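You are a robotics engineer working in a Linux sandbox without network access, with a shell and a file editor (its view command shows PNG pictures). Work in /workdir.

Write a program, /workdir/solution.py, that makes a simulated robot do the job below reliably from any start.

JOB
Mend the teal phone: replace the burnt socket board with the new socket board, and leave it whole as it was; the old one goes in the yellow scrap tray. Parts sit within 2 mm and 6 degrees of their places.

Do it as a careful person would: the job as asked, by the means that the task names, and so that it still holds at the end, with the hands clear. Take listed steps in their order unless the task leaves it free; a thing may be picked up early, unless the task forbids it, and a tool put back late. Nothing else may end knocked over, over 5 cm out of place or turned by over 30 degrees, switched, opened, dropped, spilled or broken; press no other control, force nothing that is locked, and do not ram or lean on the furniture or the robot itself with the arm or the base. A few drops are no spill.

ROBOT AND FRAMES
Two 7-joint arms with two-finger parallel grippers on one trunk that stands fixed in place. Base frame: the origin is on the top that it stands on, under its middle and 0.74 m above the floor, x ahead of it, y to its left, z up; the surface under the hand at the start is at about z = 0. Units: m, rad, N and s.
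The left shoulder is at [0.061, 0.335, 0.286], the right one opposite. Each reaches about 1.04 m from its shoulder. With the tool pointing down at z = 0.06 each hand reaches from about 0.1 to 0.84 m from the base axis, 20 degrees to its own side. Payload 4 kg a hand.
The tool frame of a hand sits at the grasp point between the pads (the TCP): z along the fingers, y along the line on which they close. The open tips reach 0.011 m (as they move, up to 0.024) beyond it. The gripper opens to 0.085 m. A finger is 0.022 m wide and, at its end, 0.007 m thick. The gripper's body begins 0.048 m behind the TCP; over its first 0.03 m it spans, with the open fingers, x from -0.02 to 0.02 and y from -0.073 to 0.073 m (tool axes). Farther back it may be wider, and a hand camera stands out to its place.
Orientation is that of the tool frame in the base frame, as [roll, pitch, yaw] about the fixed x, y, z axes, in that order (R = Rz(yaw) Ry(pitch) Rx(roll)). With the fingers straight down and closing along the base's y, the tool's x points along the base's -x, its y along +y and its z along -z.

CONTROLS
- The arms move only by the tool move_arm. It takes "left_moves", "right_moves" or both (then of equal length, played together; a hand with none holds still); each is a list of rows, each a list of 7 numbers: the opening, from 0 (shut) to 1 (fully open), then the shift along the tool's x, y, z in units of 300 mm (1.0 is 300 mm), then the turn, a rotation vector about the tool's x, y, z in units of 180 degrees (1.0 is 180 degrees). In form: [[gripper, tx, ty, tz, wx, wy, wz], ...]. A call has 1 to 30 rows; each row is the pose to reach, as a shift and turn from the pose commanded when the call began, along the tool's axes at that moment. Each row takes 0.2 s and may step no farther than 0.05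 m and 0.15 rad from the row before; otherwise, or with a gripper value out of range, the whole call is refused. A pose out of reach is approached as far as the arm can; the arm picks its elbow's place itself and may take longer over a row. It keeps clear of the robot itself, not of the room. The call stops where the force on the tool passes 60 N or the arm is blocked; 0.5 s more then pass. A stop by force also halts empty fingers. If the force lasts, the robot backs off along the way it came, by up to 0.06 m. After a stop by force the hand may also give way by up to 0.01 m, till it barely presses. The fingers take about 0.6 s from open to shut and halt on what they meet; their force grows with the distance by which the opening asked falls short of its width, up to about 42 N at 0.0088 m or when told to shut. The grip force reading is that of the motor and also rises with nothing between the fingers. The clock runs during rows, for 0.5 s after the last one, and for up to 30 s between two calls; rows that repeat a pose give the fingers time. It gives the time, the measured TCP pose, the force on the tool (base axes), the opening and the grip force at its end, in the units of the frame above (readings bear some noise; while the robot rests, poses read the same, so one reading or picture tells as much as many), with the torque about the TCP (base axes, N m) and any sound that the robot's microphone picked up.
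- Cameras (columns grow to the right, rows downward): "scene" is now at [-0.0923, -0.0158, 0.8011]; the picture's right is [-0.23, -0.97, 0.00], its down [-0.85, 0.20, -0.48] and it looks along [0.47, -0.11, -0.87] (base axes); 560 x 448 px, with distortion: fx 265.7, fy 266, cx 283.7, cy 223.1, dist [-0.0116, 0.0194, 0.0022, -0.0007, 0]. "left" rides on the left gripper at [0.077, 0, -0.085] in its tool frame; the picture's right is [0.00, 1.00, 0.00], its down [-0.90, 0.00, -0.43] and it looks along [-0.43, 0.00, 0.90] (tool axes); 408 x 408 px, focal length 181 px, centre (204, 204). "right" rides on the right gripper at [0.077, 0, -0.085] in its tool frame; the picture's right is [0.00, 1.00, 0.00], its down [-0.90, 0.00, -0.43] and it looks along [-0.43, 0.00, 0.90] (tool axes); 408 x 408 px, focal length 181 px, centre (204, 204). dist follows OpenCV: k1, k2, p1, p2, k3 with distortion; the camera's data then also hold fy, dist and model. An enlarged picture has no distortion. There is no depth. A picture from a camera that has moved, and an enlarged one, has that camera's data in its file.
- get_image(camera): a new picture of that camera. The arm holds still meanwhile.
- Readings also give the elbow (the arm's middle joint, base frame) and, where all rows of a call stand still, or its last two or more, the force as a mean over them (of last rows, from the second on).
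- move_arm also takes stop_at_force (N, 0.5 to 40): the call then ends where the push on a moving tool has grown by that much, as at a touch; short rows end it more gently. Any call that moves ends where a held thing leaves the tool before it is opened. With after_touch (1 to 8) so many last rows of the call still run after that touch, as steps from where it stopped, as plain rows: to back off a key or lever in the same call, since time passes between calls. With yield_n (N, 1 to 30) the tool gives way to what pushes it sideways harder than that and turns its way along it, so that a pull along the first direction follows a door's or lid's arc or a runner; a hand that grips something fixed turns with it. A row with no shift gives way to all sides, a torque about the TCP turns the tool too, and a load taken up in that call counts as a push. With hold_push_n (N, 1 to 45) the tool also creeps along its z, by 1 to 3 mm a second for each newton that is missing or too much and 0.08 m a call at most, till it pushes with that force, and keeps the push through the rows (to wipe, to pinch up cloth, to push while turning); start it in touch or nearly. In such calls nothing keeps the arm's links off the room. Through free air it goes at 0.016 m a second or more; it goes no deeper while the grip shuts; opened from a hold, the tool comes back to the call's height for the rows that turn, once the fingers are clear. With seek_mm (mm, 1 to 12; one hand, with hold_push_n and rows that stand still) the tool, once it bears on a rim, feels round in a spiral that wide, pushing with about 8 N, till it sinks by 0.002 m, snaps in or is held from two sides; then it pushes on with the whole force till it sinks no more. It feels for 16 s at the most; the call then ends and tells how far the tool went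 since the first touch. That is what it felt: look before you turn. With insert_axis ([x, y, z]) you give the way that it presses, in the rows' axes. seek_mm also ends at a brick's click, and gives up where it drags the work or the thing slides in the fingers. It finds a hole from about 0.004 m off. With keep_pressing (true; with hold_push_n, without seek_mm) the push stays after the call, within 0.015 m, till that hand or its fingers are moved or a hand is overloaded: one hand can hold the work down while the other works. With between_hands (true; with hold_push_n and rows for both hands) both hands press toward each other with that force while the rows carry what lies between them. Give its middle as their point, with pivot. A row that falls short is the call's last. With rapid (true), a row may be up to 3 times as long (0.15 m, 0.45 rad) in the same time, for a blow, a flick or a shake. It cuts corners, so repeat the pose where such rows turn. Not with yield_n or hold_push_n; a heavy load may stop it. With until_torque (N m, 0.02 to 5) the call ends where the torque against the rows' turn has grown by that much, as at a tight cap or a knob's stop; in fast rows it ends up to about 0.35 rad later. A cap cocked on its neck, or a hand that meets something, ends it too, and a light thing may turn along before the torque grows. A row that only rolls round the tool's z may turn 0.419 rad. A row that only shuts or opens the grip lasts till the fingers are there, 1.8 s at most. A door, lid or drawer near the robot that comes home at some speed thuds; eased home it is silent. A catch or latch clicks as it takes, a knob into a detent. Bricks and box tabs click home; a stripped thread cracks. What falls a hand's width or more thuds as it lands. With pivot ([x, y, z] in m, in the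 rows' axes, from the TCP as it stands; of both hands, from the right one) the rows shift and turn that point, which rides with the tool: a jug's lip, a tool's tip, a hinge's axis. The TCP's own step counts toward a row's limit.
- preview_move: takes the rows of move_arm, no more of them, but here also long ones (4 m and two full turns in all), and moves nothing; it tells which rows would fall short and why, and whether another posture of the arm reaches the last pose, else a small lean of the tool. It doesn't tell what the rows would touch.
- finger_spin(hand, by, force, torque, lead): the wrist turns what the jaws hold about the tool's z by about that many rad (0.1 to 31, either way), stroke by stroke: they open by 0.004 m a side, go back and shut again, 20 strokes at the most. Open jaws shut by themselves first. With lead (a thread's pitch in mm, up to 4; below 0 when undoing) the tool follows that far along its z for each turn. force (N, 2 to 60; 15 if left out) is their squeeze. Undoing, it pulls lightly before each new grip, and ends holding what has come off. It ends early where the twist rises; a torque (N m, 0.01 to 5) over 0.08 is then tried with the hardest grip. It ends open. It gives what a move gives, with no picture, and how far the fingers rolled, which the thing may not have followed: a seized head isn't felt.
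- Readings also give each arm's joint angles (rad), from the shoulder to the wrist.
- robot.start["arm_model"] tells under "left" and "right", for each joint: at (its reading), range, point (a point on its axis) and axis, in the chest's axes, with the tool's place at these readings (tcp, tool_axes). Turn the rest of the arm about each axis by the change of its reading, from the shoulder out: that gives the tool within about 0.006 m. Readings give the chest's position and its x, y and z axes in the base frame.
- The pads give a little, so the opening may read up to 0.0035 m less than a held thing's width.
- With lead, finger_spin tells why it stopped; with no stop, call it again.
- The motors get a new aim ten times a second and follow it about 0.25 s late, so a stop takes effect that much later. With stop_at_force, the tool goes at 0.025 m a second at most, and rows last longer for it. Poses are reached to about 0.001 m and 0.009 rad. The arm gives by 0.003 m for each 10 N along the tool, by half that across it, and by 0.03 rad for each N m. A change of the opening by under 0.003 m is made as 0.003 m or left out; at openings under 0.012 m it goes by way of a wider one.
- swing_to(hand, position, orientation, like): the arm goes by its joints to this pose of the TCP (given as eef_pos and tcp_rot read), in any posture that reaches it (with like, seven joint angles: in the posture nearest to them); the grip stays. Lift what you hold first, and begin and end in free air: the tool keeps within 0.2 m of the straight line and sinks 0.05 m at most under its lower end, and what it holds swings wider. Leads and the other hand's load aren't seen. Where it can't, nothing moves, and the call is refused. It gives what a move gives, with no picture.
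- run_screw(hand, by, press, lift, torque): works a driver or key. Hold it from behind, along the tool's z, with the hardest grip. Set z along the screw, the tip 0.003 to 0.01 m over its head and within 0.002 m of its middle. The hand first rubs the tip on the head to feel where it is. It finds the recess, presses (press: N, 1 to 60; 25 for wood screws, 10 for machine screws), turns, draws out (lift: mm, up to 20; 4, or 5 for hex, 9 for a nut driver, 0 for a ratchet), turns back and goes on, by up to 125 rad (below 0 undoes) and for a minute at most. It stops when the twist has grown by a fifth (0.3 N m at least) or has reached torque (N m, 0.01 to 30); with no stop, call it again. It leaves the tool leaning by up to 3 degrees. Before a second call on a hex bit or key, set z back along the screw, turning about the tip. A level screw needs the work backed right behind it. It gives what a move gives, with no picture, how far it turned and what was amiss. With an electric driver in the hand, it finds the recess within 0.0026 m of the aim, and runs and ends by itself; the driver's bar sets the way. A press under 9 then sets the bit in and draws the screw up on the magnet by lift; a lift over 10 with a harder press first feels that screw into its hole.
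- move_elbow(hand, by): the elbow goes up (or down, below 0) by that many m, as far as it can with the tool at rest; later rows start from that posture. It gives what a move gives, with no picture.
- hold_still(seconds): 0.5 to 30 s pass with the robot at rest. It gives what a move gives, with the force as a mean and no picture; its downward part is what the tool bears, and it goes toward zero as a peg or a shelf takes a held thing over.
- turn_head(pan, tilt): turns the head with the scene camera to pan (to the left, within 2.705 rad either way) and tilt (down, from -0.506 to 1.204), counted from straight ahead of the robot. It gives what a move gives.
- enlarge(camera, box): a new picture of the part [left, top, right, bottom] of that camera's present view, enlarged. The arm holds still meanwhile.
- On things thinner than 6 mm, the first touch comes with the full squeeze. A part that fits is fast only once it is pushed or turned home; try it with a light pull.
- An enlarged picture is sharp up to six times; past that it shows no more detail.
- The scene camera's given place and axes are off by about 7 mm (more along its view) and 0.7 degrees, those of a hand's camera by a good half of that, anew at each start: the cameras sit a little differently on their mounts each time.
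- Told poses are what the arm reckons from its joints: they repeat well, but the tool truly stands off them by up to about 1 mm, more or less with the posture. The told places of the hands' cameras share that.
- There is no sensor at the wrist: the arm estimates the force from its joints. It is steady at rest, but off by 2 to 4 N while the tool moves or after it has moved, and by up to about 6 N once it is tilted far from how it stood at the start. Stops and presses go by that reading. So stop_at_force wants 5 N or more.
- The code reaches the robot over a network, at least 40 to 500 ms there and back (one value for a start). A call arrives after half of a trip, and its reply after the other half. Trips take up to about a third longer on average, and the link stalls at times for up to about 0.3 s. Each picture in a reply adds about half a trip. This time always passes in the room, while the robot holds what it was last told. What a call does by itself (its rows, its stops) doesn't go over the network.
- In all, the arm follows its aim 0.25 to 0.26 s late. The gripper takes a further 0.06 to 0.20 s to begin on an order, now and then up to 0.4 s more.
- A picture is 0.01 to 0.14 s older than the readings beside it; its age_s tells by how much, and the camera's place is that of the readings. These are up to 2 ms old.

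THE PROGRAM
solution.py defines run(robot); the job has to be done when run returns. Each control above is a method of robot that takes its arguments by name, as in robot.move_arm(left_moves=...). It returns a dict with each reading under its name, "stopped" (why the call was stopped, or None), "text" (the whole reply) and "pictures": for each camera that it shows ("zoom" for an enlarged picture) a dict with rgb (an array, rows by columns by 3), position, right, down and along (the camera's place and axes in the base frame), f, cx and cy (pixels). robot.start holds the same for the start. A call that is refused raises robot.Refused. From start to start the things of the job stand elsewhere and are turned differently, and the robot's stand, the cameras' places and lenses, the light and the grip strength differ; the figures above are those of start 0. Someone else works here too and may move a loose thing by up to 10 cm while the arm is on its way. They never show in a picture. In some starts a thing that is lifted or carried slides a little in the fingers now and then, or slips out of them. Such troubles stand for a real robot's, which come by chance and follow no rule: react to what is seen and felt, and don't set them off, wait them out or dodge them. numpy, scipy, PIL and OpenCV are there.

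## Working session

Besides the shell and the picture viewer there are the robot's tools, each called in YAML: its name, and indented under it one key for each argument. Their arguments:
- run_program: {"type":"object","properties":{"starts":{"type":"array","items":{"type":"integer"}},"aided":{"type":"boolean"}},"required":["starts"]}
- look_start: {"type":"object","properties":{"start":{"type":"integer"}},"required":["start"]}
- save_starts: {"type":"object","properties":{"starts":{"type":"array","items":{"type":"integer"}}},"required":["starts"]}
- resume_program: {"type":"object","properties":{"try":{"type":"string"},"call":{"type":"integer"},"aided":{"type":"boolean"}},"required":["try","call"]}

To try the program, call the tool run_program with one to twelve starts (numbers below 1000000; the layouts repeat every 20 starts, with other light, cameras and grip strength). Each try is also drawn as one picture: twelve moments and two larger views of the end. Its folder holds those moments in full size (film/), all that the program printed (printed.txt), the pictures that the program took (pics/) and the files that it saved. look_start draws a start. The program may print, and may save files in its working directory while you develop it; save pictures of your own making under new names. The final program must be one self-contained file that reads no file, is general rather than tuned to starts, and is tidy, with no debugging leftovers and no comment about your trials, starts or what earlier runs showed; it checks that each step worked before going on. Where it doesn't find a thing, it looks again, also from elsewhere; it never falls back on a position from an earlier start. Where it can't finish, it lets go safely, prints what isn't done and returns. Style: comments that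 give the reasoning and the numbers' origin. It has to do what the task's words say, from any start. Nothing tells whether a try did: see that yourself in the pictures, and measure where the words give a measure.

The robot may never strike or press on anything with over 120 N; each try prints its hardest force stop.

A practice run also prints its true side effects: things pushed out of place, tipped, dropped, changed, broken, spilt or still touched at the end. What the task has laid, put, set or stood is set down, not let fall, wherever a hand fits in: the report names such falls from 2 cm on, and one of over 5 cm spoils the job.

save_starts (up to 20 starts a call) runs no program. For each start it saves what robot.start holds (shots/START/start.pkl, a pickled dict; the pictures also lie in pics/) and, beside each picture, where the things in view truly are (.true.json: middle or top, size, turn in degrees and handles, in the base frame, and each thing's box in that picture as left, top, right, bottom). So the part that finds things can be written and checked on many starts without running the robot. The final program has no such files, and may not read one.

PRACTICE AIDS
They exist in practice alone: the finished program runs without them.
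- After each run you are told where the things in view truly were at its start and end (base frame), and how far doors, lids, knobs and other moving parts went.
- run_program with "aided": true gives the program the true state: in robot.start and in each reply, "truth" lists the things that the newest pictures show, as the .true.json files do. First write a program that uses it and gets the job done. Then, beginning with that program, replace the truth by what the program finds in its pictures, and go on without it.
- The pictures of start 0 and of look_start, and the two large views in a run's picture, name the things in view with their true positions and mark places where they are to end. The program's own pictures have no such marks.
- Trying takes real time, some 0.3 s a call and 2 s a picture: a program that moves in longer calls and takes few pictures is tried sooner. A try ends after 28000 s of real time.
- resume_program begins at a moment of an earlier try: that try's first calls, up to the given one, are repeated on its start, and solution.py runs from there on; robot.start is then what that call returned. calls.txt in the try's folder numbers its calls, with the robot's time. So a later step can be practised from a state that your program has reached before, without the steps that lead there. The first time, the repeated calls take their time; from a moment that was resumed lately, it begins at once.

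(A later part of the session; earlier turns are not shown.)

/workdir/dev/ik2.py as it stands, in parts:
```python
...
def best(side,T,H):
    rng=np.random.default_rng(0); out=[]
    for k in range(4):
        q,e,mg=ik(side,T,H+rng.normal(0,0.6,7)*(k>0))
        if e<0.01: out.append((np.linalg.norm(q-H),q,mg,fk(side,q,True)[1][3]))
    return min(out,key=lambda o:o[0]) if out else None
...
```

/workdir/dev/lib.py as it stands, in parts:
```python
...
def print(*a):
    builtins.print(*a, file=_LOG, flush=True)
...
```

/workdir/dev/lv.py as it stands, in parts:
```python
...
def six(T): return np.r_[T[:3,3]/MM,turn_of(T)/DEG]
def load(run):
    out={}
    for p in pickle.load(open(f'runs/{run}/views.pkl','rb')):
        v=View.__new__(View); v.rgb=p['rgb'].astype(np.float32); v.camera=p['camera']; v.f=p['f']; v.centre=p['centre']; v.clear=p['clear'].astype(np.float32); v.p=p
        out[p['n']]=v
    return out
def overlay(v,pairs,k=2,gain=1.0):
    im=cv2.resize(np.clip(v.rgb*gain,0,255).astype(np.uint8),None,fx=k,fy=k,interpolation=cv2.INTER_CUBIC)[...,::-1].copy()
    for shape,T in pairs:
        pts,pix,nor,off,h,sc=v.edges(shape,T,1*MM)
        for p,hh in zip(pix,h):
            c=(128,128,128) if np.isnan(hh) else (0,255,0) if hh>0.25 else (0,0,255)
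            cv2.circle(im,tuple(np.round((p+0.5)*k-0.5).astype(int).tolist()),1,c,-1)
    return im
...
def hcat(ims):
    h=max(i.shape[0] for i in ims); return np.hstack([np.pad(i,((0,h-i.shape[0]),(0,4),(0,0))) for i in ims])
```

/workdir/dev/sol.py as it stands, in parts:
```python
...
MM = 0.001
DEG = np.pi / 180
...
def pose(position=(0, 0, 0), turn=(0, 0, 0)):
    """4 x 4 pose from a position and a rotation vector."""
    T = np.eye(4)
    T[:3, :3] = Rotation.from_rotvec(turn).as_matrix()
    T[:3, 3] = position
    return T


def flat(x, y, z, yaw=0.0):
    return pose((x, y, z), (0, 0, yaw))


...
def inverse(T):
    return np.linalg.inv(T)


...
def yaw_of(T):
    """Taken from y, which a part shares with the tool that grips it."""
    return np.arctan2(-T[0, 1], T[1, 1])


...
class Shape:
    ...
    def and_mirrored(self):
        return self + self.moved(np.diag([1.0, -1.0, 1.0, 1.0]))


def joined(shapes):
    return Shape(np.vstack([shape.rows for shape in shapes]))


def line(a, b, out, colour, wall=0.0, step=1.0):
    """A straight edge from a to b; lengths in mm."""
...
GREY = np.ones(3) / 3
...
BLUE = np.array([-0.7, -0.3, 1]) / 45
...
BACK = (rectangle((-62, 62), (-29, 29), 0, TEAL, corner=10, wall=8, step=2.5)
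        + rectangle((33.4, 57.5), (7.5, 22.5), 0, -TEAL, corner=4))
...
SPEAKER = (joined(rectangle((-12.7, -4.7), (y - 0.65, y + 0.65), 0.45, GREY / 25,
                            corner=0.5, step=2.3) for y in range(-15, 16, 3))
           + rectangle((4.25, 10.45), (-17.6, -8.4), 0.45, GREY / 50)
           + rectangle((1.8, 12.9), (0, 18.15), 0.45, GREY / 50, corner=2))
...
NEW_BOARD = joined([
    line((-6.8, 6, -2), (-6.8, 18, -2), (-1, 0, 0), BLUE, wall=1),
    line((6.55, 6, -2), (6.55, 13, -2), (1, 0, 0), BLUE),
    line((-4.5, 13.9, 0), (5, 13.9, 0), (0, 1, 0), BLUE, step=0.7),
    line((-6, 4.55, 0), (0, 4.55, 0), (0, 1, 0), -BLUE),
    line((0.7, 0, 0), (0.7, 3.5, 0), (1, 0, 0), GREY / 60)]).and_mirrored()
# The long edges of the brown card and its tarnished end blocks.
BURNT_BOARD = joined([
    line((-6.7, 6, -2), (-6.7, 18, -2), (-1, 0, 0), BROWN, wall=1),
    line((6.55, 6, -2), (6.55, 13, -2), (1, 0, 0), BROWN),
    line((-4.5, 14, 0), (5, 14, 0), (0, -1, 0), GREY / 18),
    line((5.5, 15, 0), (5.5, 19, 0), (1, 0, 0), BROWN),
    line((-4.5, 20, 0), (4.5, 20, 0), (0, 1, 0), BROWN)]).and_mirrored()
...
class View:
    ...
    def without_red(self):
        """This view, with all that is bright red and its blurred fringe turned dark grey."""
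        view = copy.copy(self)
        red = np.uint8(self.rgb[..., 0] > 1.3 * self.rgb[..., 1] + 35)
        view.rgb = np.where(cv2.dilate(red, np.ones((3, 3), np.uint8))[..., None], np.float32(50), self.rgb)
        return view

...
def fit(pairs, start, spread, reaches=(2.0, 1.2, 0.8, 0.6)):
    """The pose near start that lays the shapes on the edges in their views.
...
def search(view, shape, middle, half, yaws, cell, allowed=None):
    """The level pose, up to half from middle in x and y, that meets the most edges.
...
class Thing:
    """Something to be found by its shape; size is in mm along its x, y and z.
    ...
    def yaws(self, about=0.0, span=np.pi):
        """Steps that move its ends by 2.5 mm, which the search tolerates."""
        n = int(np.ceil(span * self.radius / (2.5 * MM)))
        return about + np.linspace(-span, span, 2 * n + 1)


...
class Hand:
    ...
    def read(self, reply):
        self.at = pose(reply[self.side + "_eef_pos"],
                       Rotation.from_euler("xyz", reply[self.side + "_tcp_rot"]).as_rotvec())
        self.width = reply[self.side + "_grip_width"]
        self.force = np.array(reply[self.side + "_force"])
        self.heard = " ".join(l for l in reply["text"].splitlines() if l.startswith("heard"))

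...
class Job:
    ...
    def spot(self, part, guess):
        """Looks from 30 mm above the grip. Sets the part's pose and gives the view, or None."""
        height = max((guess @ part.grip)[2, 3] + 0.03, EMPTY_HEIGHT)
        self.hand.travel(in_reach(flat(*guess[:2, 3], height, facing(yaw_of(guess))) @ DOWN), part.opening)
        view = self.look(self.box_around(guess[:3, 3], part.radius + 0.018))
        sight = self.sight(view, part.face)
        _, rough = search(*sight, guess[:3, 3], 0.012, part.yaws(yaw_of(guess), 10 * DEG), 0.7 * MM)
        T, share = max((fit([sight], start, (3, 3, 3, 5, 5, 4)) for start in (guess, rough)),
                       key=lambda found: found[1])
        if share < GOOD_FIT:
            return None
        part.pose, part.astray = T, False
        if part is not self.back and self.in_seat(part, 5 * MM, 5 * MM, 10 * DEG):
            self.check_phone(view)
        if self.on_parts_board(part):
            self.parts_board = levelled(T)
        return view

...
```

```bash
cd /workdir; export PYTHONPATH=dev:$PYTHONPATH; cat dev/lv.py; ls runs | wc -l; ls runs/*/views.pkl | wc -l; nproc
```

```text
import pickle,sys
from sol import *
import sol
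np.set_printoptions(precision=2,suppress=True,linewidth=200)
def six(T): return np.r_[T[:3,3]/MM,turn_of(T)/DEG]
def load(run):
    out={}
    for p in pickle.load(open(f'runs/{run}/views.pkl','rb')):
        v=View.__new__(View); v.rgb=p['rgb'].astype(np.float32); v.camera=p['camera']; v.f=p['f']; v.centre=p['centre']; v.clear=p['clear'].astype(np.float32); v.p=p
        out[p['n']]=v
    return out
def overlay(v,pairs,k=2,gain=1.0):
    im=cv2.resize(np.clip(v.rgb*gain,0,255).astype(np.uint8),None,fx=k,fy=k,interpolation=cv2.INTER_CUBIC)[...,::-1].copy()
    for shape,T in pairs:
        pts,pix,nor,off,h,sc=v.edges(shape,T,1*MM)
        for p,hh in zip(pix,h):
            c=(128,128,128) if np.isnan(hh) else (0,255,0) if hh>0.25 else (0,0,255)
            cv2.circle(im,tuple(np.round((p+0.5)*k-0.5).astype(int).tolist()),1,c,-1)
    return im
def rect(v,T,x,y,z=0.0,k=8,gain=1.0,grid=5):
    """top view in frame T; x down, y right (mm ranges)"""
    xs=np.arange(x[0],x[1],1/k); ys=np.arange(y[0],y[1],1/k)
    P=np.stack(np.broadcast_arrays(xs[:,None],ys[None,:],z),-1)*MM
    im=np.clip(sample(v.rgb,v.project(carry(T,P)))*gain,0,255).astype(np.uint8)[...,::-1].copy()
    for a in range(int(np.ceil(x[0]/grid))*grid,int(x[1]),grid):
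        i=int((a-x[0])*k); cv2.line(im,(0,i),(8,i),(0,255,255),1); cv2.putText(im,str(a),(10,i+4),0,0.35,(0,255,255),1)
    for a in range(int(np.ceil(y[0]/grid))*grid,int(y[1]),grid):
        j=int((a-y[0])*k); cv2.line(im,(j,0),(j,8),(0,255,255),1); cv2.putText(im,str(a),(j-8,20),0,0.35,(0,255,255),1)
    return im
def hcat(ims):
    h=max(i.shape[0] for i in ims); return np.hstack([np.pad(i,((0,h-i.shape[0]),(0,4),(0,0))) for i in ims])
94
54
2
```

```bash
cd /workdir; export PYTHONPATH=dev:$PYTHONPATH; cat > dev/rev.py <<'EOF'
from lv import *
import glob,re,os
faces=dict(new=NEW_BOARD,burnt=BURNT_BOARD,spk=SPEAKER,back=BACK)
res={k:[] for k in faces}
for f in sorted(glob.glob('runs/*/views.pkl')):
    run=f.split('/')[1]
    if int(run[:3])<20 or not os.path.exists(f'runs/{run}/log.txt'): continue
    try: V=load(run)
    except Exception as e: continue
    n=None; best={}
    for l in open(f'runs/{run}/log.txt'):
        m=re.match(r'(\d+) PIC (\S+)',l)
        if m: n=int(m[1]); continue
        m=re.match(r'\s+fit spot\S* q([\d.]+) \[([^\]]*)\]',l)
        if m:
            q=float(m[1]); 
            if q>best.get(n,(0,))[0]: best[n]=q,np.array(m[2].split(),float)
    for n,(q,p) in best.items():
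        if n not in V or q<0.7: continue
        T=pose(p[:3]*MM,p[3:]*DEG); v=V[n]
        sc={k:fit([(v.without_red() if k=='burnt' else v,s)],T,(3,3,3,5,5,4),(0.8,0.6))[1] for k,s in faces.items()}
        k=max(sc,key=sc.get)
        if abs(sc[k]-q)>0.1: continue
        vv=v.without_red() if k=='burnt' else v
        a=fit([(vv,faces[k])],T,(3,3,3,5,5,4))[1]
        b=fit([(vv,faces[k])],T@flat(0,0,0,np.pi),(3,3,3,5,5,4))[1]
        res[k].append((round(a-b,2),round(a,2),round(b,2),run,n))
for k,r in res.items():
    r.sort(); print(k,len(r)); 
    print('  ',[tuple(map(str,x)) for x in r if x[3]!='032_start8'][:10]); print('  ',[tuple(map(str,x)) for x in r if x[3]=='032_start8'][:20])
    print('  ',np.percentile([x[0] for x in r],[5,25,50,75,95]))
EOF
time python dev/rev.py
```

```text
new 150
   [('-0.3', '0.7', '1.0', '027_start5', '153'), ('-0.3', '0.7', '1.0', '028_start4', '160'), ('0.13', '0.84', '0.71', '030_start1', '255'), ('0.13', '0.94', '0.81', '030_start17', '143'), ('0.14', '0.79', '0.65', '030_start1', '202'), ('0.15', '0.8', '0.65', '030_start1', '231'), ('0.17', '0.85', '0.67', '030_start1', '293'), ('0.17', '0.85', '0.67', '030_start1', '331'), ('0.19', '0.84', '0.65', '030_start1', '302'), ('0.21', '0.81', '0.6', '030_start1', '322')]
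   [('-0.12', '0.79', '0.91', '032_start8', '622'), ('-0.1', '0.8', '0.91', '032_start8', '722'), ('-0.1', '0.8', '0.91', '032_start8', '926'), ('-0.1', '0.8', '0.91', '032_start8', '1027'), ('-0.09', '0.79', '0.88', '032_start8', '775'), ('-0.09', '0.81', '0.91', '032_start8', '522'), ('-0.09', '0.81', '0.91', '032_start8', '672'), ('-0.08', '0.8', '0.88', '032_start8', '370'), ('-0.07', '0.79', '0.86', '032_start8', '472'), ('-0.06', '0.8', '0.86', '032_start8', '826'), ('-0.05', '0.8', '0.85', '032_start8', '875'), ('-0.03', '0.8', '0.84', '032_start8', '419'), ('-0.03', '0.81', '0.85', '032_start8', '322'), ('-0.03', '0.81', '0.85', '032_start8', '571'), ('-0.01', '0.8', '0.81', '032_start8', '272'), ('-0.01', '0.8', '0.81', '032_start8', '975'), ('0.28', '1.0', '0.72', '032_start8', '201')]
   [-0.09  0.27  0.28  0.29  0.3 ]
burnt 90
   [('-0.02', '0.83', '0.86', '031_start1', '228'), ('-0.01', '0.9', '0.92', '027_start2', '80'), ('0.0', '0.86', '0.86', '031_start1', '156'), ('0.01', '0.86', '0.85', '031_start1', '192'), ('0.01', '0.87', '0.86', '031_start1', '255'), ('0.02', '0.87', '0.85', '031_start1', '183'), ('0.02', '0.88', '0.86', '031_start1', '246'), ('0.02', '0.88', '0.86', '031_start1', '264'), ('0.02', '0.93', '0.9', '031_start1', '97'), ('0.02', '0.94', '0.92', '032_start1', '106')]
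   [('0.08', '1.0', '0.92', '032_start8', '104')]
   [0.01 0.05 0.08 0.1  0.11]
spk 225
   [('0.76', '0.89', '0.14', '021_start10', '35'), ('0.77', '1.0', '0.23', '032_start6', '85'), ('0.78', '1.0', '0.22', '024_start24', '120'), ('0.81', '1.0', '0.19', '021_start12', '35'), ('0.82', '1.0', '0.18', '023_start21', '112'), ('0.82', '1.0', '0.18', '024_start28', '41'), ('0.82', '1.0', '0.18', '032_start1', '251'), ('0.83', '1.0', '0.17', '020_start6', '34'), ('0.83', '1.0', '0.17', '021_start6', '56'), ('0.83', '1.0', '0.17', '023_start20', '40')]
   [('0.57', '0.75', '0.18', '032_start8', '72'), ('0.85', '1.0', '0.15', '032_start8', '55'), ('0.85', '1.0', '0.15', '032_start8', '102'), ('0.88', '1.0', '0.12', '032_start8', '87')]
   [0.83 0.84 0.85 0.85 0.87]
back 338
   [('0.21', '0.89', '0.69', '025_start5', '24'), ('0.21', '0.91', '0.69', '025_start0', '24'), ('0.21', '0.91', '0.7', '029_start3', '295'), ('0.21', '0.91', '0.7', '030_start2', '25'), ('0.21', '0.91', '0.71', '027_start2', '24'), ('0.22', '0.89', '0.67', '028_start1', '23'), ('0.22', '0.91', '0.69', '020_start5', '21'), ('0.22', '0.91', '0.69', '024_start35', '22'), ('0.22', '0.91', '0.69', '030_start1', '23'), ('0.22', '0.92', '0.69', '025_start5', '22')]
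   [('0.28', '0.98', '0.7', '032_start8', '25'), ('0.29', '0.95', '0.66', '032_start8', '23'), ('0.29', '0.99', '0.71', '032_start8', '42'), ('0.29', '1.0', '0.71', '032_start8', '53')]
   [0.22 0.28 0.29 0.29 0.29]
real	0m12.850s
user	0m11.296s
sys	0m1.480s
```

```bash
cd /workdir; export PYTHONPATH=dev:$PYTHONPATH; python - <<'EOF'
s=open('dev/rev.py').read()
s=s.replace("b=fit([(vv,faces[k])],T@flat(0,0,0,np.pi),(3,3,3,5,5,4))[1]","""rad=dict(new=0.0212,burnt=0.0212,spk=0.0275,back=0.068)[k]; th=Thing('',[0],(1,1,1)); th.radius=rad
        if k in('burnt','spk'): continue
        r=search(vv,faces[k],T[:3,3],0.012,th.yaws(yaw_of(T)+np.pi,10*DEG),0.7*MM)[1]
        b=fit([(vv,faces[k])],r,(3,3,3,5,5,4))[1]""").replace("    r.sort();","    if not r: continue\n    r.sort();")
open('dev/rev2.py','w').write(s)
EOF
time python dev/rev2.py
```

```text
new 150
   [('-0.3', '0.7', '1.0', '027_start5', '153'), ('-0.3', '0.7', '1.0', '028_start4', '160'), ('0.13', '0.94', '0.81', '030_start17', '143'), ('0.14', '0.79', '0.65', '030_start1', '202'), ('0.15', '0.8', '0.65', '030_start1', '231'), ('0.19', '0.85', '0.66', '030_start1', '293'), ('0.2', '0.81', '0.62', '030_start1', '322'), ('0.21', '0.84', '0.63', '030_start1', '255'), ('0.21', '0.84', '0.63', '030_start1', '311'), ('0.22', '0.84', '0.62', '030_start1', '302')]
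   [('-0.12', '0.79', '0.91', '032_start8', '622'), ('-0.1', '0.8', '0.91', '032_start8', '722'), ('-0.1', '0.8', '0.91', '032_start8', '926'), ('-0.1', '0.8', '0.91', '032_start8', '1027'), ('-0.09', '0.81', '0.91', '032_start8', '522'), ('-0.09', '0.81', '0.91', '032_start8', '672'), ('-0.07', '0.8', '0.87', '032_start8', '370'), ('-0.06', '0.79', '0.85', '032_start8', '472'), ('-0.06', '0.79', '0.85', '032_start8', '775'), ('-0.06', '0.8', '0.86', '032_start8', '826'), ('-0.05', '0.8', '0.85', '032_start8', '875'), ('-0.03', '0.8', '0.84', '032_start8', '419'), ('-0.03', '0.81', '0.85', '032_start8', '322'), ('-0.03', '0.81', '0.85', '032_start8', '571'), ('-0.01', '0.8', '0.81', '032_start8', '272'), ('-0.01', '0.8', '0.81', '032_start8', '975'), ('0.28', '1.0', '0.72', '032_start8', '201')]
   [-0.08  0.27  0.28  0.29  0.3 ]
back 338
   [('0.2', '0.91', '0.71', '027_start2', '24'), ('0.21', '0.89', '0.69', '025_start5', '24'), ('0.21', '0.91', '0.69', '025_start0', '24'), ('0.21', '0.91', '0.7', '029_start3', '295'), ('0.21', '0.91', '0.7', '030_start2', '25'), ('0.22', '0.89', '0.67', '028_start1', '23'), ('0.22', '0.91', '0.69', '020_start5', '21'), ('0.22', '0.91', '0.69', '024_start35', '22'), ('0.22', '0.91', '0.69', '030_start1', '23'), ('0.22', '0.92', '0.69', '025_start5', '22')]
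   [('0.28', '0.98', '0.7', '032_start8', '25'), ('0.29', '0.95', '0.66', '032_start8', '23'), ('0.29', '0.99', '0.71', '032_start8', '42'), ('0.29', '1.0', '0.71', '032_start8', '53')]
   [0.22 0.28 0.29 0.29 0.63]
real	0m19.439s
user	0m18.674s
sys	0m0.920s
```

```bash
cd /workdir; export PYTHONPATH=dev:$PYTHONPATH; python - <<'EOF'
from lv import *
V=load('032_start8'); v=V[272]
T=pose(np.array([371.19,81.2,3.21])*MM,np.array([-1.17,1.27,95.28])*DEG)
th=Thing('',[0],(14,40,3))
r=search(v,NEW_BOARD,T[:3,3],0.012,th.yaws(yaw_of(T)+np.pi,10*DEG),0.7*MM); print(r[0],six(r[1]))
T2,q=fit([(v,NEW_BOARD)],r[1],(3,3,3,5,5,4)); print(q,six(T2))
r=search(v,NEW_BOARD,T[:3,3],0.012,th.yaws(yaw_of(T),10*DEG),0.7*MM); print(r[0],six(r[1]))
cv2.imwrite('pics/a.png',hcat([overlay(v,[(NEW_BOARD,T)],2),overlay(v,[(NEW_BOARD,T2)],2)]))
EOF
```

```text
0.8604651162790697 [371.09  81.1    3.21   0.     0.   -84.72]
0.813953488372093 [371.26  80.65   3.07   1.37   2.01 -84.62]
0.7969767441860465 [371.09  81.1    3.21   0.     0.    95.28]
```

View /workdir/pics/a.png

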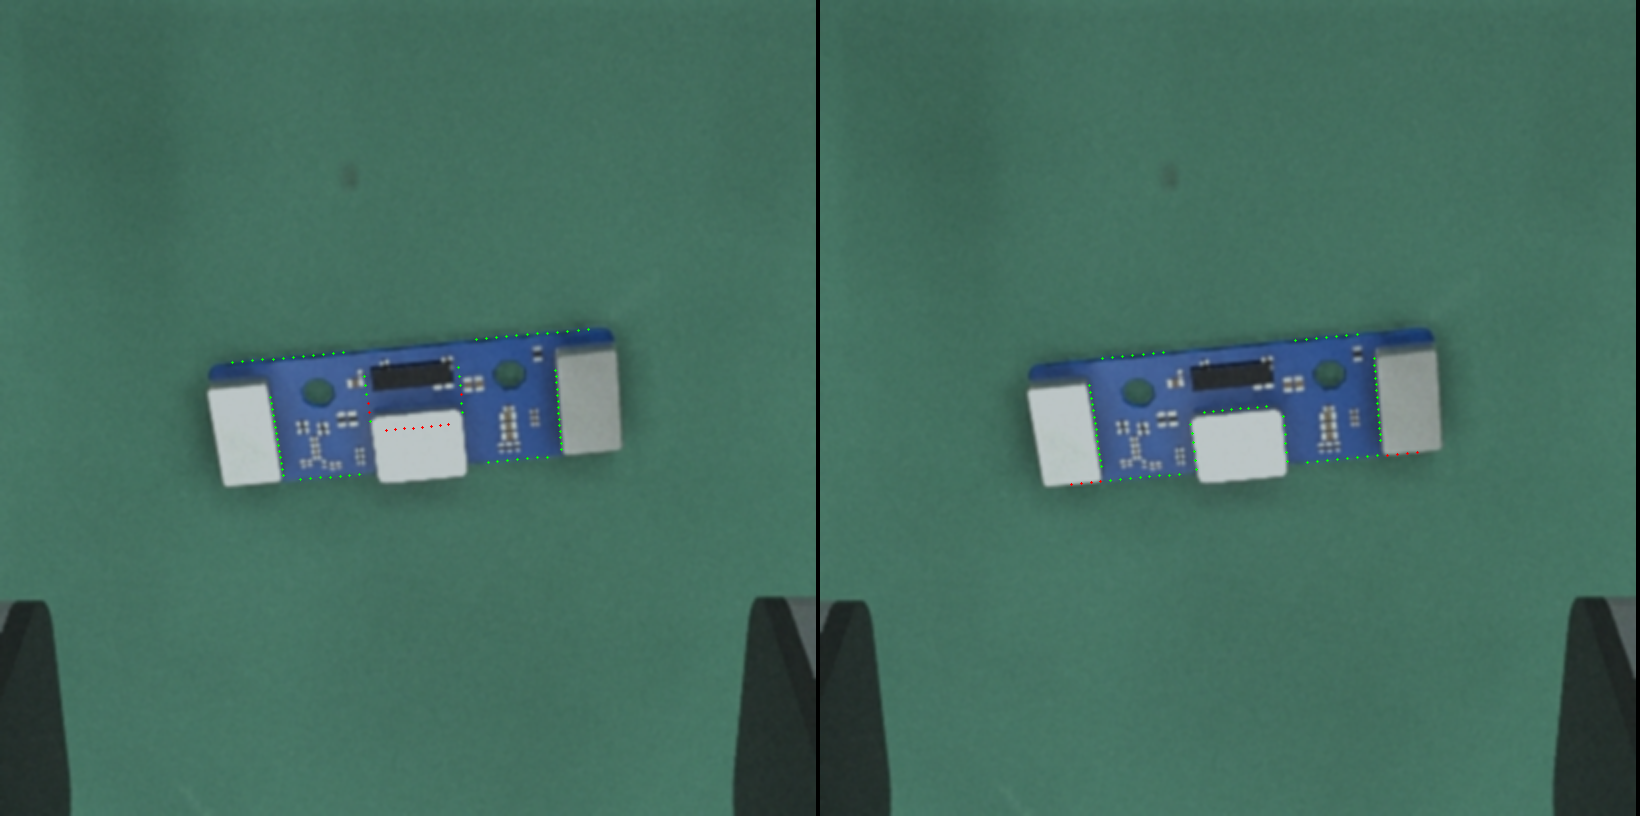

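```bash
cd /workdir; export PYTHONPATH=dev:$PYTHONPATH; python - <<'EOF'
s=open('dev/rev2.py').read()
s=s.replace("res={k","""OLD=NEW_BOARD
faces['new']=joined([
    line((-6.8, 6, -2), (-6.8, 13, -2), (-1, 0, 0), BLUE, wall=1, step=0.7),
    line((6.55, 6, -2), (6.55, 13, -2), (1, 0, 0), BLUE),
    line((-4.5, 13.9, 0), (5, 13.9, 0), (0, 1, 0), BLUE, step=0.7),
    line((-6, 4.55, 0), (0, 4.55, 0), (0, 1, 0), -BLUE),
    line((0.7, 0, 0), (0.7, 3.5, 0), (1, 0, 0), GREY / 60, step=0.5)]).and_mirrored()
D=[]
res={k""",1).replace("if k in('burnt','spk'): continue","""if k!='new': continue
        D.append(six(inverse(fit([(vv,OLD)],T,(3,3,3,5,5,4))[0])@fit([(vv,faces[k])],T,(3,3,3,5,5,4))[0]))""").replace("abs(sc[k]-q)>0.1","abs(sc[k]-q)>0.15")
s+="\nD=np.array(D); print(np.median(D,0),np.percentile(abs(D),95,axis=0)); print(np.percentile([x[1] for x in res['new']],[5,10,25,50]))\n"
open('dev/rev3.py','w').write(s)
EOF
time python dev/rev3.py
```

```text
new 151
   [('-0.27', '0.73', '1.0', '027_start5', '153'), ('-0.27', '0.73', '1.0', '028_start4', '160'), ('0.12', '0.77', '0.65', '030_start1', '302'), ('0.12', '0.77', '0.65', '030_start1', '322'), ('0.12', '0.78', '0.66', '030_start1', '311'), ('0.14', '0.78', '0.65', '030_start1', '255'), ('0.15', '0.8', '0.65', '030_start1', '331'), ('0.15', '0.83', '0.68', '030_start1', '202'), ('0.15', '0.83', '0.68', '030_start1', '231'), ('0.15', '0.84', '0.69', '030_start1', '293')]
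   [('-0.27', '0.73', '1.0', '032_start8', '775'), ('-0.26', '0.74', '1.0', '032_start8', '622'), ('-0.26', '0.74', '1.0', '032_start8', '672'), ('-0.26', '0.74', '1.0', '032_start8', '926'), ('-0.26', '0.74', '1.0', '032_start8', '1027'), ('-0.25', '0.75', '1.0', '032_start8', '272'), ('-0.25', '0.75', '1.0', '032_start8', '522'), ('-0.25', '0.75', '1.0', '032_start8', '722'), ('-0.24', '0.73', '0.97', '032_start8', '472'), ('-0.23', '0.74', '0.97', '032_start8', '370'), ('-0.23', '0.75', '0.98', '032_start8', '571'), ('-0.22', '0.74', '0.95', '032_start8', '826'), ('-0.22', '0.75', '0.97', '032_start8', '322'), ('-0.18', '0.74', '0.92', '032_start8', '875'), ('-0.16', '0.74', '0.9', '032_start8', '419'), ('-0.12', '0.74', '0.86', '032_start8', '975'), ('0.26', '0.99', '0.73', '032_start8', '201')]
   [-0.25  0.25  0.26  0.27  0.27]
[ 0.02  0.   -0.04 -0.01  0.    0.  ] [0.06 0.01 0.12 0.12 0.38 0.09]
[0.74 0.75 0.98 1.  ]
real	0m13.748s
user	0m12.592s
sys	0m1.065s
```

```bash
cd /workdir; cp dev/sol.py dev/sol_v5.py; python - <<'EOF'
s=open('dev/sol.py').read()
s=s.replace("""    line((-6.8, 6, -2), (-6.8, 18, -2), (-1, 0, 0), BLUE, wall=1),
    line((6.55, 6, -2), (6.55, 13, -2), (1, 0, 0), BLUE),""","""    line((-6.8, 6, -2), (-6.8, 13, -2), (-1, 0, 0), BLUE, wall=1, step=0.7),
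    line((6.55, 6, -2), (6.55, 13, -2), (1, 0, 0), BLUE),""")
s=s.replace("line((0.7, 0, 0), (0.7, 3.5, 0), (1, 0, 0), GREY / 60)])","line((0.7, 0, 0), (0.7, 3.5, 0), (1, 0, 0), GREY / 60, step=0.5)])")
old="""        _, rough = search(*sight, guess[:3, 3], 0.012, part.yaws(yaw_of(guess), 10 * DEG), 0.7 * MM)
        T, share = max((fit([sight], start, (3, 3, 3, 5, 5, 4)) for start in (guess, rough)),
                       key=lambda found: found[1])
"""
new="""        # End for end, three quarters of a part's edges still fit, so both ways are
        # weighed; only the burnt board's way doesn't matter.
        starts = [search(*sight, guess[:3, 3], 0.012, part.yaws(yaw_of(guess) + turn, 10 * DEG), 0.7 * MM)[1]
                  for turn in ([0] if part is self.burnt else [0, np.pi])]
        T, share = max((fit([sight], start, (3, 3, 3, 5, 5, 4)) for start in [guess, *starts]),
                       key=lambda found: found[1])
"""
assert old in s
s=s.replace(old,new)
open('dev/sol.py','w').write(s)
EOF
cat dev/sol.py dev/hook.py dev/e_drop.py > solution.py; python -c "import ast;ast.parse(open('solution.py').read())"
```

```text
(no output)
```

run_program:
  starts: [8,3,9,12,14,19]
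  aided: true

```text
start 8: the program ran to its end; ended at 495 s after 348 calls; force stops 0; side effects: none; picture: runs/033_start8/film.png
truly, at the start (base frame, m): new socket board middle [0.28, 0.093, 0.015], turned -83.0 degrees; teal phone back middle [0.324, -0.09, 0.031], turned -90.0 degrees; yellow scrap tray top [0.147, -0.094, 0.004], turned -107.0 degrees; leaflet middle [0.566, -0.181, 0.133], turned -89.0 degrees; purple round cell middle [0.354, 0.191, 0.037], turned -90.0 degrees; purple round cell middle [0.354, 0.223, 0.037], turned -90.0 degrees; blue metal sleeve middle [0.431, 0.235, 0.043], turned -90.0 degrees; small parts board middle [0.28, 0.093, 0.007], turned -83.0 degrees; purple round cell middle [0.354, 0.255, 0.037], turned -90.0 degrees; orange dust cap middle [0.284, 0.17, 0.005], turned -90.0 degrees; purple round cell middle [0.354, 0.287, 0.037], turned -90.0 degrees; orange dust cap middle [0.229, 0.17, 0.005], turned -90.0 degrees; black cell holder middle [0.354, 0.255, 0.008], turned -90.0 degrees; purple round cell middle [0.354, 0.319, 0.037], turned -90.0 degrees; pencil middle [0.649, 0.186, 0.089], turned -9.0 degrees; white cell spacer middle [0.284, 0.275, 0.011], turned -90.0 degrees
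truly, at the end (base frame, m): new socket board middle [0.28, 0.093, 0.015], turned -83.0 degrees; loudspeaker module middle [0.214, 0.018, 0.003], turned -90.0 degrees; teal phone back middle [0.321, -0.176, 0.004], turned -91.0 degrees; burnt socket board middle [0.206, -0.092, 0.002], turned -93.0 degrees; yellow scrap tray top [0.147, -0.094, 0.004], turned -107.0 degrees; leaflet middle [0.566, -0.181, 0.133], turned -89.0 degrees; small parts board middle [0.28, 0.093, 0.007], turned -83.0 degrees; purple round cell middle [0.354, 0.319, 0.037], turned -90.0 degrees; purple round cell middle [0.354, 0.191, 0.037], turned -90.0 degrees; yellow scrap tray middle [0.147, -0.094, 0.011], turned -107.0 degrees; purple round cell middle [0.354, 0.287, 0.037], turned -90.0 degrees; purple round cell middle [0.354, 0.255, 0.037], turned -90.0 degrees; orange dust cap middle [0.284, 0.17, 0.005], turned -90.0 degrees; steel assembly stand middle [0.314, 0.45, 0.009], turned -90.0 degrees; purple round cell middle [0.354, 0.223, 0.037], turned -90.0 degrees; blue metal sleeve middle [0.431, 0.235, 0.043], turned -90.0 degrees
Trying again: the phone back slipped out of the fingers.
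Trying again: the loudspeaker slipped out of the fingers.
Trying again: the fingers missed the loudspeaker.
Trying again: the burnt board slipped out of the fingers.
Trying again: the fingers met something above the burnt board.
Trying again: the fingers met something above the burnt board.
Trying again: the fingers met something above the burnt board.
Trying again: the fingers met something above the burnt board.
Trying again: the fingers met something above the burnt board.
Trying again: the fingers met something above the burnt board.
Stopped: the burnt board couldn't be brought to its place. Not done: put the burnt board in the tray; set the new board on its pins; snap the loudspeaker in; snap the back on.

start 3: the program ran to its end; ended at 355 s after 285 calls; force stops 0; side effects: none; picture: runs/033_start3/film.png
truly, at the start (base frame, m): new socket board middle [0.317, 0.138, 0.015], turned -75.0 degrees; teal phone back middle [0.274, -0.04, 0.031], turned -90.0 degrees; yellow scrap tray top [0.149, -0.161, 0.004], turned -60.0 degrees; leaflet middle [0.549, -0.149, 0.133], turned -92.0 degrees; pencil middle [0.599, 0.236, 0.089], turned -9.0 degrees; pen middle [0.613, 0.208, 0.075], turned 49.0 degrees; pen middle [0.639, 0.204, 0.075], turned 111.0 degrees; small parts board middle [0.317, 0.138, 0.007], turned -75.0 degrees; blue metal sleeve middle [0.381, 0.285, 0.043], turned -90.0 degrees; pencil middle [0.662, 0.225, 0.089], turned 170.0 degrees; marker pen middle [0.627, 0.247, 0.072], turned 37.0 degrees; purple round cell middle [0.304, 0.241, 0.037], turned -90.0 degrees; pot of pens middle [0.63, 0.231, 0.049], turned -70.0 degrees; purple round cell middle [0.304, 0.273, 0.037], turned -90.0 degrees; purple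 round cell middle [0.304, 0.305, 0.037], turned -90.0 degrees; orange dust cap middle [0.234, 0.22, 0.005], turned -90.0 degrees
truly, at the end (base frame, m): new socket board middle [0.223, -0.04, 0.03], turned -90.0 degrees; teal phone back middle [0.274, -0.04, 0.031], turned -90.0 degrees; burnt socket board middle [0.142, -0.174, 0.006], turned -26.0 degrees; yellow scrap tray top [0.148, -0.161, 0.004], turned -60.0 degrees; yellow scrap tray middle [0.148, -0.161, 0.011], turned -60.0 degrees; small parts board middle [0.317, 0.138, 0.007], turned -75.0 degrees; leaflet middle [0.549, -0.149, 0.133], turned -92.0 degrees; orange dust cap middle [0.234, 0.22, 0.005], turned -90.0 degrees; purple round cell middle [0.304, 0.241, 0.037], turned -90.0 degrees; purple round cell middle [0.304, 0.369, 0.037], turned -90.0 degrees; purple round cell middle [0.304, 0.337, 0.037], turned -90.0 degrees; orange dust cap middle [0.179, 0.22, 0.005], turned -90.0 degrees; blue metal sleeve middle [0.381, 0.285, 0.043], turned -90.0 degrees; purple round cell middle [0.304, 0.305, 0.037], turned -90.0 degrees; purple round cell middle [0.304, 0.273, 0.037], turned -90.0 degrees; leaflet middle [0.548, 0.5, 0.133], turned -90.0 degrees
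Trying again: the phone back slipped out of the fingers.
Trying again: the loudspeaker slipped out of the fingers.
Trying again: the burnt board slipped out of the fingers.
Trying again: the burnt board isn't to be made out in the fingers.
Trying again: the new board slipped out of the fingers.
Trying again: the loudspeaker slipped out of the fingers.
Trying again: the phone back slipped out of the fingers.
The phone is mended.

start 9: the program ran to its end; ended at 382 s after 315 calls; force stops 0; side effects: none; picture: runs/033_start9/film.png
truly, at the start (base frame, m): new socket board middle [0.218, 0.126, 0.015], turned -80.0 degrees; teal phone back middle [0.274, -0.04, 0.031], turned -90.0 degrees; yellow scrap tray top [0.22, -0.21, 0.004], turned -112.0 degrees; leaflet middle [0.511, -0.141, 0.133], turned -85.0 degrees; pencil middle [0.599, 0.236, 0.089], turned -9.0 degrees; pen middle [0.613, 0.208, 0.075], turned 49.0 degrees; pen middle [0.639, 0.204, 0.075], turned 111.0 degrees; pencil middle [0.662, 0.225, 0.089], turned 170.0 degrees; marker pen middle [0.627, 0.247, 0.072], turned 37.0 degrees; blue metal sleeve middle [0.381, 0.285, 0.043], turned -90.0 degrees; purple round cell middle [0.304, 0.241, 0.037], turned -90.0 degrees; yellow scrap tray middle [0.22, -0.21, 0.011], turned -112.0 degrees; pot of pens middle [0.63, 0.231, 0.049], turned -70.0 degrees; purple round cell middle [0.304, 0.273, 0.037], turned -90.0 degrees; purple round cell middle [0.304, 0.305, 0.037], turned -90.0 degrees; small parts board middle [0.218, 0.126, 0.007], turned -80.0 degrees
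truly, at the end (base frame, m): new socket board middle [0.223, -0.04, 0.03], turned -90.0 degrees; teal phone back middle [0.274, -0.04, 0.031], turned -90.0 degrees; burnt socket board middle [0.213, -0.223, 0.006], turned -54.0 degrees; yellow scrap tray top [0.218, -0.209, 0.004], turned -111.0 degrees; small parts board middle [0.218, 0.126, 0.007], turned -80.0 degrees; yellow scrap tray middle [0.218, -0.209, 0.011], turned -111.0 degrees; leaflet middle [0.511, -0.141, 0.133], turned -85.0 degrees; orange dust cap middle [0.234, 0.22, 0.005], turned -90.0 degrees; purple round cell middle [0.304, 0.241, 0.037], turned -90.0 degrees; purple round cell middle [0.304, 0.369, 0.037], turned -90.0 degrees; purple round cell middle [0.304, 0.337, 0.037], turned -90.0 degrees; orange dust cap middle [0.179, 0.22, 0.005], turned -90.0 degrees; blue metal sleeve middle [0.381, 0.285, 0.043], turned -90.0 degrees; purple round cell middle [0.304, 0.305, 0.037], turned -90.0 degrees; purple round cell middle [0.304, 0.273, 0.037], turned -90.0 degrees; leaflet middle [0.548, 0.5, 0.133], turned -90.0 degrees
Trying again: the phone back slipped out of the fingers.
Trying again: the loudspeaker slipped out of the fingers.
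Trying again: the burnt board slipped out of the fingers.
Trying again: the fingers didn't get down to the burnt board.
Trying again: the new board slipped out of the fingers.
Trying again: the loudspeaker slipped out of the fingers.
Trying again: the phone back slipped out of the fingers.
The phone is mended.

start 12: the program ran to its end; ended at 547 s after 375 calls; force stops 0; side effects: none; picture: runs/033_start12/film.png
truly, at the start (base frame, m): new socket board middle [0.324, 0.094, 0.015], turned -65.0 degrees; teal phone back middle [0.324, -0.09, 0.031], turned -90.0 degrees; yellow scrap tray top [0.11, -0.106, 0.004], turned -87.0 degrees; pencil middle [0.649, 0.186, 0.089], turned -9.0 degrees; blue metal sleeve middle [0.431, 0.235, 0.043], turned -90.0 degrees; purple round cell middle [0.354, 0.191, 0.037], turned -90.0 degrees; leaflet middle [0.586, -0.103, 0.133], turned -92.0 degrees; pen middle [0.663, 0.158, 0.075], turned 49.0 degrees; purple round cell middle [0.354, 0.223, 0.037], turned -90.0 degrees; pen middle [0.689, 0.154, 0.075], turned 111.0 degrees; small parts board middle [0.324, 0.094, 0.007], turned -65.0 degrees; purple round cell middle [0.354, 0.255, 0.037], turned -90.0 degrees; pencil middle [0.712, 0.175, 0.089], turned 170.0 degrees; marker pen middle [0.677, 0.197, 0.072], turned 37.0 degrees; pen middle [0.699, 0.202, 0.075], turned -132.0 degrees; purple round cell middle [0.354, 0.287, 0.037], turned -90.0 degrees
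truly, at the end (base frame, m): new socket board middle [0.273, -0.09, 0.03], turned -90.0 degrees; teal phone back middle [0.324, -0.09, 0.031], turned -90.0 degrees; burnt socket board middle [0.112, -0.104, 0.006], turned -56.0 degrees; yellow scrap tray top [0.109, -0.106, 0.004], turned -87.0 degrees; small parts board middle [0.324, 0.094, 0.007], turned -65.0 degrees; leaflet middle [0.586, -0.103, 0.133], turned -92.0 degrees; yellow scrap tray middle [0.109, -0.106, 0.011], turned -87.0 degrees; orange dust cap middle [0.284, 0.17, 0.005], turned -90.0 degrees; purple round cell middle [0.354, 0.191, 0.037], turned -90.0 degrees; purple round cell middle [0.354, 0.319, 0.037], turned -90.0 degrees; orange dust cap middle [0.229, 0.17, 0.005], turned -90.0 degrees; purple round cell middle [0.354, 0.287, 0.037], turned -90.0 degrees; purple round cell middle [0.354, 0.223, 0.037], turned -90.0 degrees; purple round cell middle [0.354, 0.255, 0.037], turned -90.0 degrees; steel assembly stand middle [0.314, 0.45, 0.009], turned -90.0 degrees; blue metal sleeve middle [0.431, 0.235, 0.043], turned -90.0 degrees
Trying again: the phone back slipped out of the fingers.
Trying again: the loudspeaker slipped out of the fingers.
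Trying again: the burnt board slipped out of the fingers.
Trying again: the fingers didn't get down to the burnt board.
Trying again: the fingers didn't get down to the burnt board.
Trying again: the burnt board isn't to be made out in the fingers.
Trying again: the burnt board slipped out of the fingers.
Trying again: the new board slipped out of the fingers.
Trying again: the loudspeaker slipped out of the fingers.
Trying again: the phone back slipped out of the fingers.
The phone is mended.

start 14: the program ran to its end; ended at 548 s after 385 calls; force stops 0; side effects: none; picture: runs/033_start14/film.png
truly, at the start (base frame, m): new socket board middle [0.358, 0.105, 0.015], turned -71.0 degrees; teal phone back middle [0.324, -0.04, 0.031], turned -90.0 degrees; yellow scrap tray top [0.292, -0.2, 0.004], turned -71.0 degrees; leaflet middle [0.61, -0.146, 0.133], turned -89.0 degrees; purple round cell middle [0.354, 0.241, 0.037], turned -90.0 degrees; blue metal sleeve middle [0.431, 0.285, 0.043], turned -90.0 degrees; pencil middle [0.649, 0.236, 0.089], turned -9.0 degrees; purple round cell middle [0.354, 0.273, 0.037], turned -90.0 degrees; small parts board middle [0.358, 0.105, 0.007], turned -71.0 degrees; pen middle [0.663, 0.208, 0.075], turned 49.0 degrees; purple round cell middle [0.354, 0.305, 0.037], turned -90.0 degrees; pen middle [0.689, 0.204, 0.075], turned 111.0 degrees; purple round cell middle [0.354, 0.337, 0.037], turned -90.0 degrees; orange dust cap middle [0.284, 0.22, 0.005], turned -90.0 degrees; marker pen middle [0.677, 0.247, 0.072], turned 37.0 degrees; black cell holder middle [0.354, 0.305, 0.008], turned -90.0 degrees
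truly, at the end (base frame, m): new socket board middle [0.273, -0.04, 0.03], turned -90.0 degrees; teal phone back middle [0.324, -0.04, 0.031], turned -90.0 degrees; burnt socket board middle [0.291, -0.196, 0.006], turned -70.0 degrees; yellow scrap tray top [0.292, -0.2, 0.004], turned -71.0 degrees; small parts board middle [0.358, 0.105, 0.007], turned -71.0 degrees; yellow scrap tray middle [0.292, -0.2, 0.011], turned -71.0 degrees; leaflet middle [0.61, -0.146, 0.133], turned -89.0 degrees; purple round cell middle [0.354, 0.369, 0.037], turned -90.0 degrees; orange dust cap middle [0.284, 0.22, 0.005], turned -90.0 degrees; purple round cell middle [0.354, 0.241, 0.037], turned -90.0 degrees; purple round cell middle [0.354, 0.337, 0.037], turned -90.0 degrees; orange dust cap middle [0.229, 0.22, 0.005], turned -90.0 degrees; purple round cell middle [0.354, 0.305, 0.037], turned -90.0 degrees; blue metal sleeve middle [0.431, 0.285, 0.043], turned -90.0 degrees; purple round cell middle [0.354, 0.273, 0.037], turned -90.0 degrees; white cell spacer middle [0.284, 0.325, 0.011], turned -90.0 degrees
Trying again: the phone back slipped out of the fingers.
Trying again: the loudspeaker slipped out of the fingers.
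Trying again: no place on the mat took the loudspeaker.
Trying again: the burnt board slipped out of the fingers.
Trying again: the fingers met something above the burnt board.
Trying again: the new board slipped out of the fingers.
Trying again: the loudspeaker slipped out of the fingers.
Trying again: the phone back slipped out of the fingers.
The phone is mended.

start 19: the program ran to its end; ended at 1525 s after 554 calls; force stops 0; side effects: none; picture: runs/033_start19/film.png
truly, at the start (base frame, m): new socket board middle [0.289, 0.086, 0.015], turned -127.0 degrees; teal phone back middle [0.274, -0.04, 0.031], turned -90.0 degrees; yellow scrap tray top [0.227, -0.24, 0.004], turned -110.0 degrees; pencil middle [0.599, 0.236, 0.089], turned -9.0 degrees; leaflet middle [0.528, -0.132, 0.133], turned -103.0 degrees; pen middle [0.613, 0.208, 0.075], turned 49.0 degrees; pen middle [0.639, 0.204, 0.075], turned 111.0 degrees; blue metal sleeve middle [0.381, 0.285, 0.043], turned -90.0 degrees; pencil middle [0.662, 0.225, 0.089], turned 170.0 degrees; marker pen middle [0.627, 0.247, 0.072], turned 37.0 degrees; purple round cell middle [0.304, 0.241, 0.037], turned -90.0 degrees; yellow scrap tray middle [0.227, -0.24, 0.011], turned -110.0 degrees; purple round cell middle [0.304, 0.273, 0.037], turned -90.0 degrees; pot of pens middle [0.63, 0.231, 0.049], turned -70.0 degrees; small parts board middle [0.289, 0.086, 0.007], turned -127.0 degrees; purple round cell middle [0.304, 0.305, 0.037], turned -90.0 degrees
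truly, at the end (base frame, m): new socket board middle [0.29, 0.087, 0.015], turned -128.0 degrees; loudspeaker module middle [0.249, -0.04, 0.035], turned -90.0 degrees; teal phone back middle [0.156, 0.067, 0.004], turned -91.0 degrees; burnt socket board middle [0.223, -0.04, 0.03], turned -90.0 degrees; yellow scrap tray top [0.227, -0.24, 0.004], turned -110.0 degrees; small parts board middle [0.29, 0.087, 0.007], turned -128.0 degrees; purple round cell middle [0.304, 0.241, 0.037], turned -90.0 degrees; purple round cell middle [0.304, 0.273, 0.037], turned -90.0 degrees; orange dust cap middle [0.234, 0.22, 0.005], turned -90.0 degrees; blue metal sleeve middle [0.381, 0.285, 0.043], turned -90.0 degrees; purple round cell middle [0.304, 0.305, 0.037], turned -90.0 degrees; orange dust cap middle [0.179, 0.22, 0.005], turned -90.0 degrees; purple round cell middle [0.304, 0.369, 0.037], turned -90.0 degrees; purple round cell middle [0.304, 0.337, 0.037], turned -90.0 degrees; black cell holder middle [0.304, 0.305, 0.008], turned -90.0 degrees; leaflet middle [0.548, 0.5, 0.133], turned -90.0 degrees
Trying again: the phone back slipped out of the fingers.
Trying again: the loudspeaker slipped out of the fingers.
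Trying again: the loudspeaker isn't to be seen.
Trying again: the loudspeaker isn't to be seen.
Trying again: the loudspeaker isn't to be seen.
Trying again: the loudspeaker isn't to be seen.
Trying again: the loudspeaker isn't to be seen.
Trying again: the loudspeaker isn't to be seen.
Trying again: the loudspeaker isn't to be seen.
Trying again: the loudspeaker isn't to be seen.
Trying again: the loudspeaker isn't to be seen.
Trying again: the loudspeaker isn't to be seen.
Trying again: the loudspeaker isn't to be seen.
Trying again: the loudspeaker isn't to be seen.
Trying again: the loudspeaker isn't to be seen.
Trying again: the loudspeaker isn't to be seen.
Trying again: the loudspeaker isn't to be seen.
Trying again: the loudspeaker isn't to be seen.
Trying again: the loudspeaker isn't to be seen.
Trying again: the loudspeaker isn't to be seen.
Trying again: the loudspeaker isn't to be seen.
Stopped: the loudspeaker couldn't be brought to its place. Not done: take the loudspeaker out; put the burnt board in the tray; set the new board on its pins; snap the loudspeaker in; snap the back on.
```

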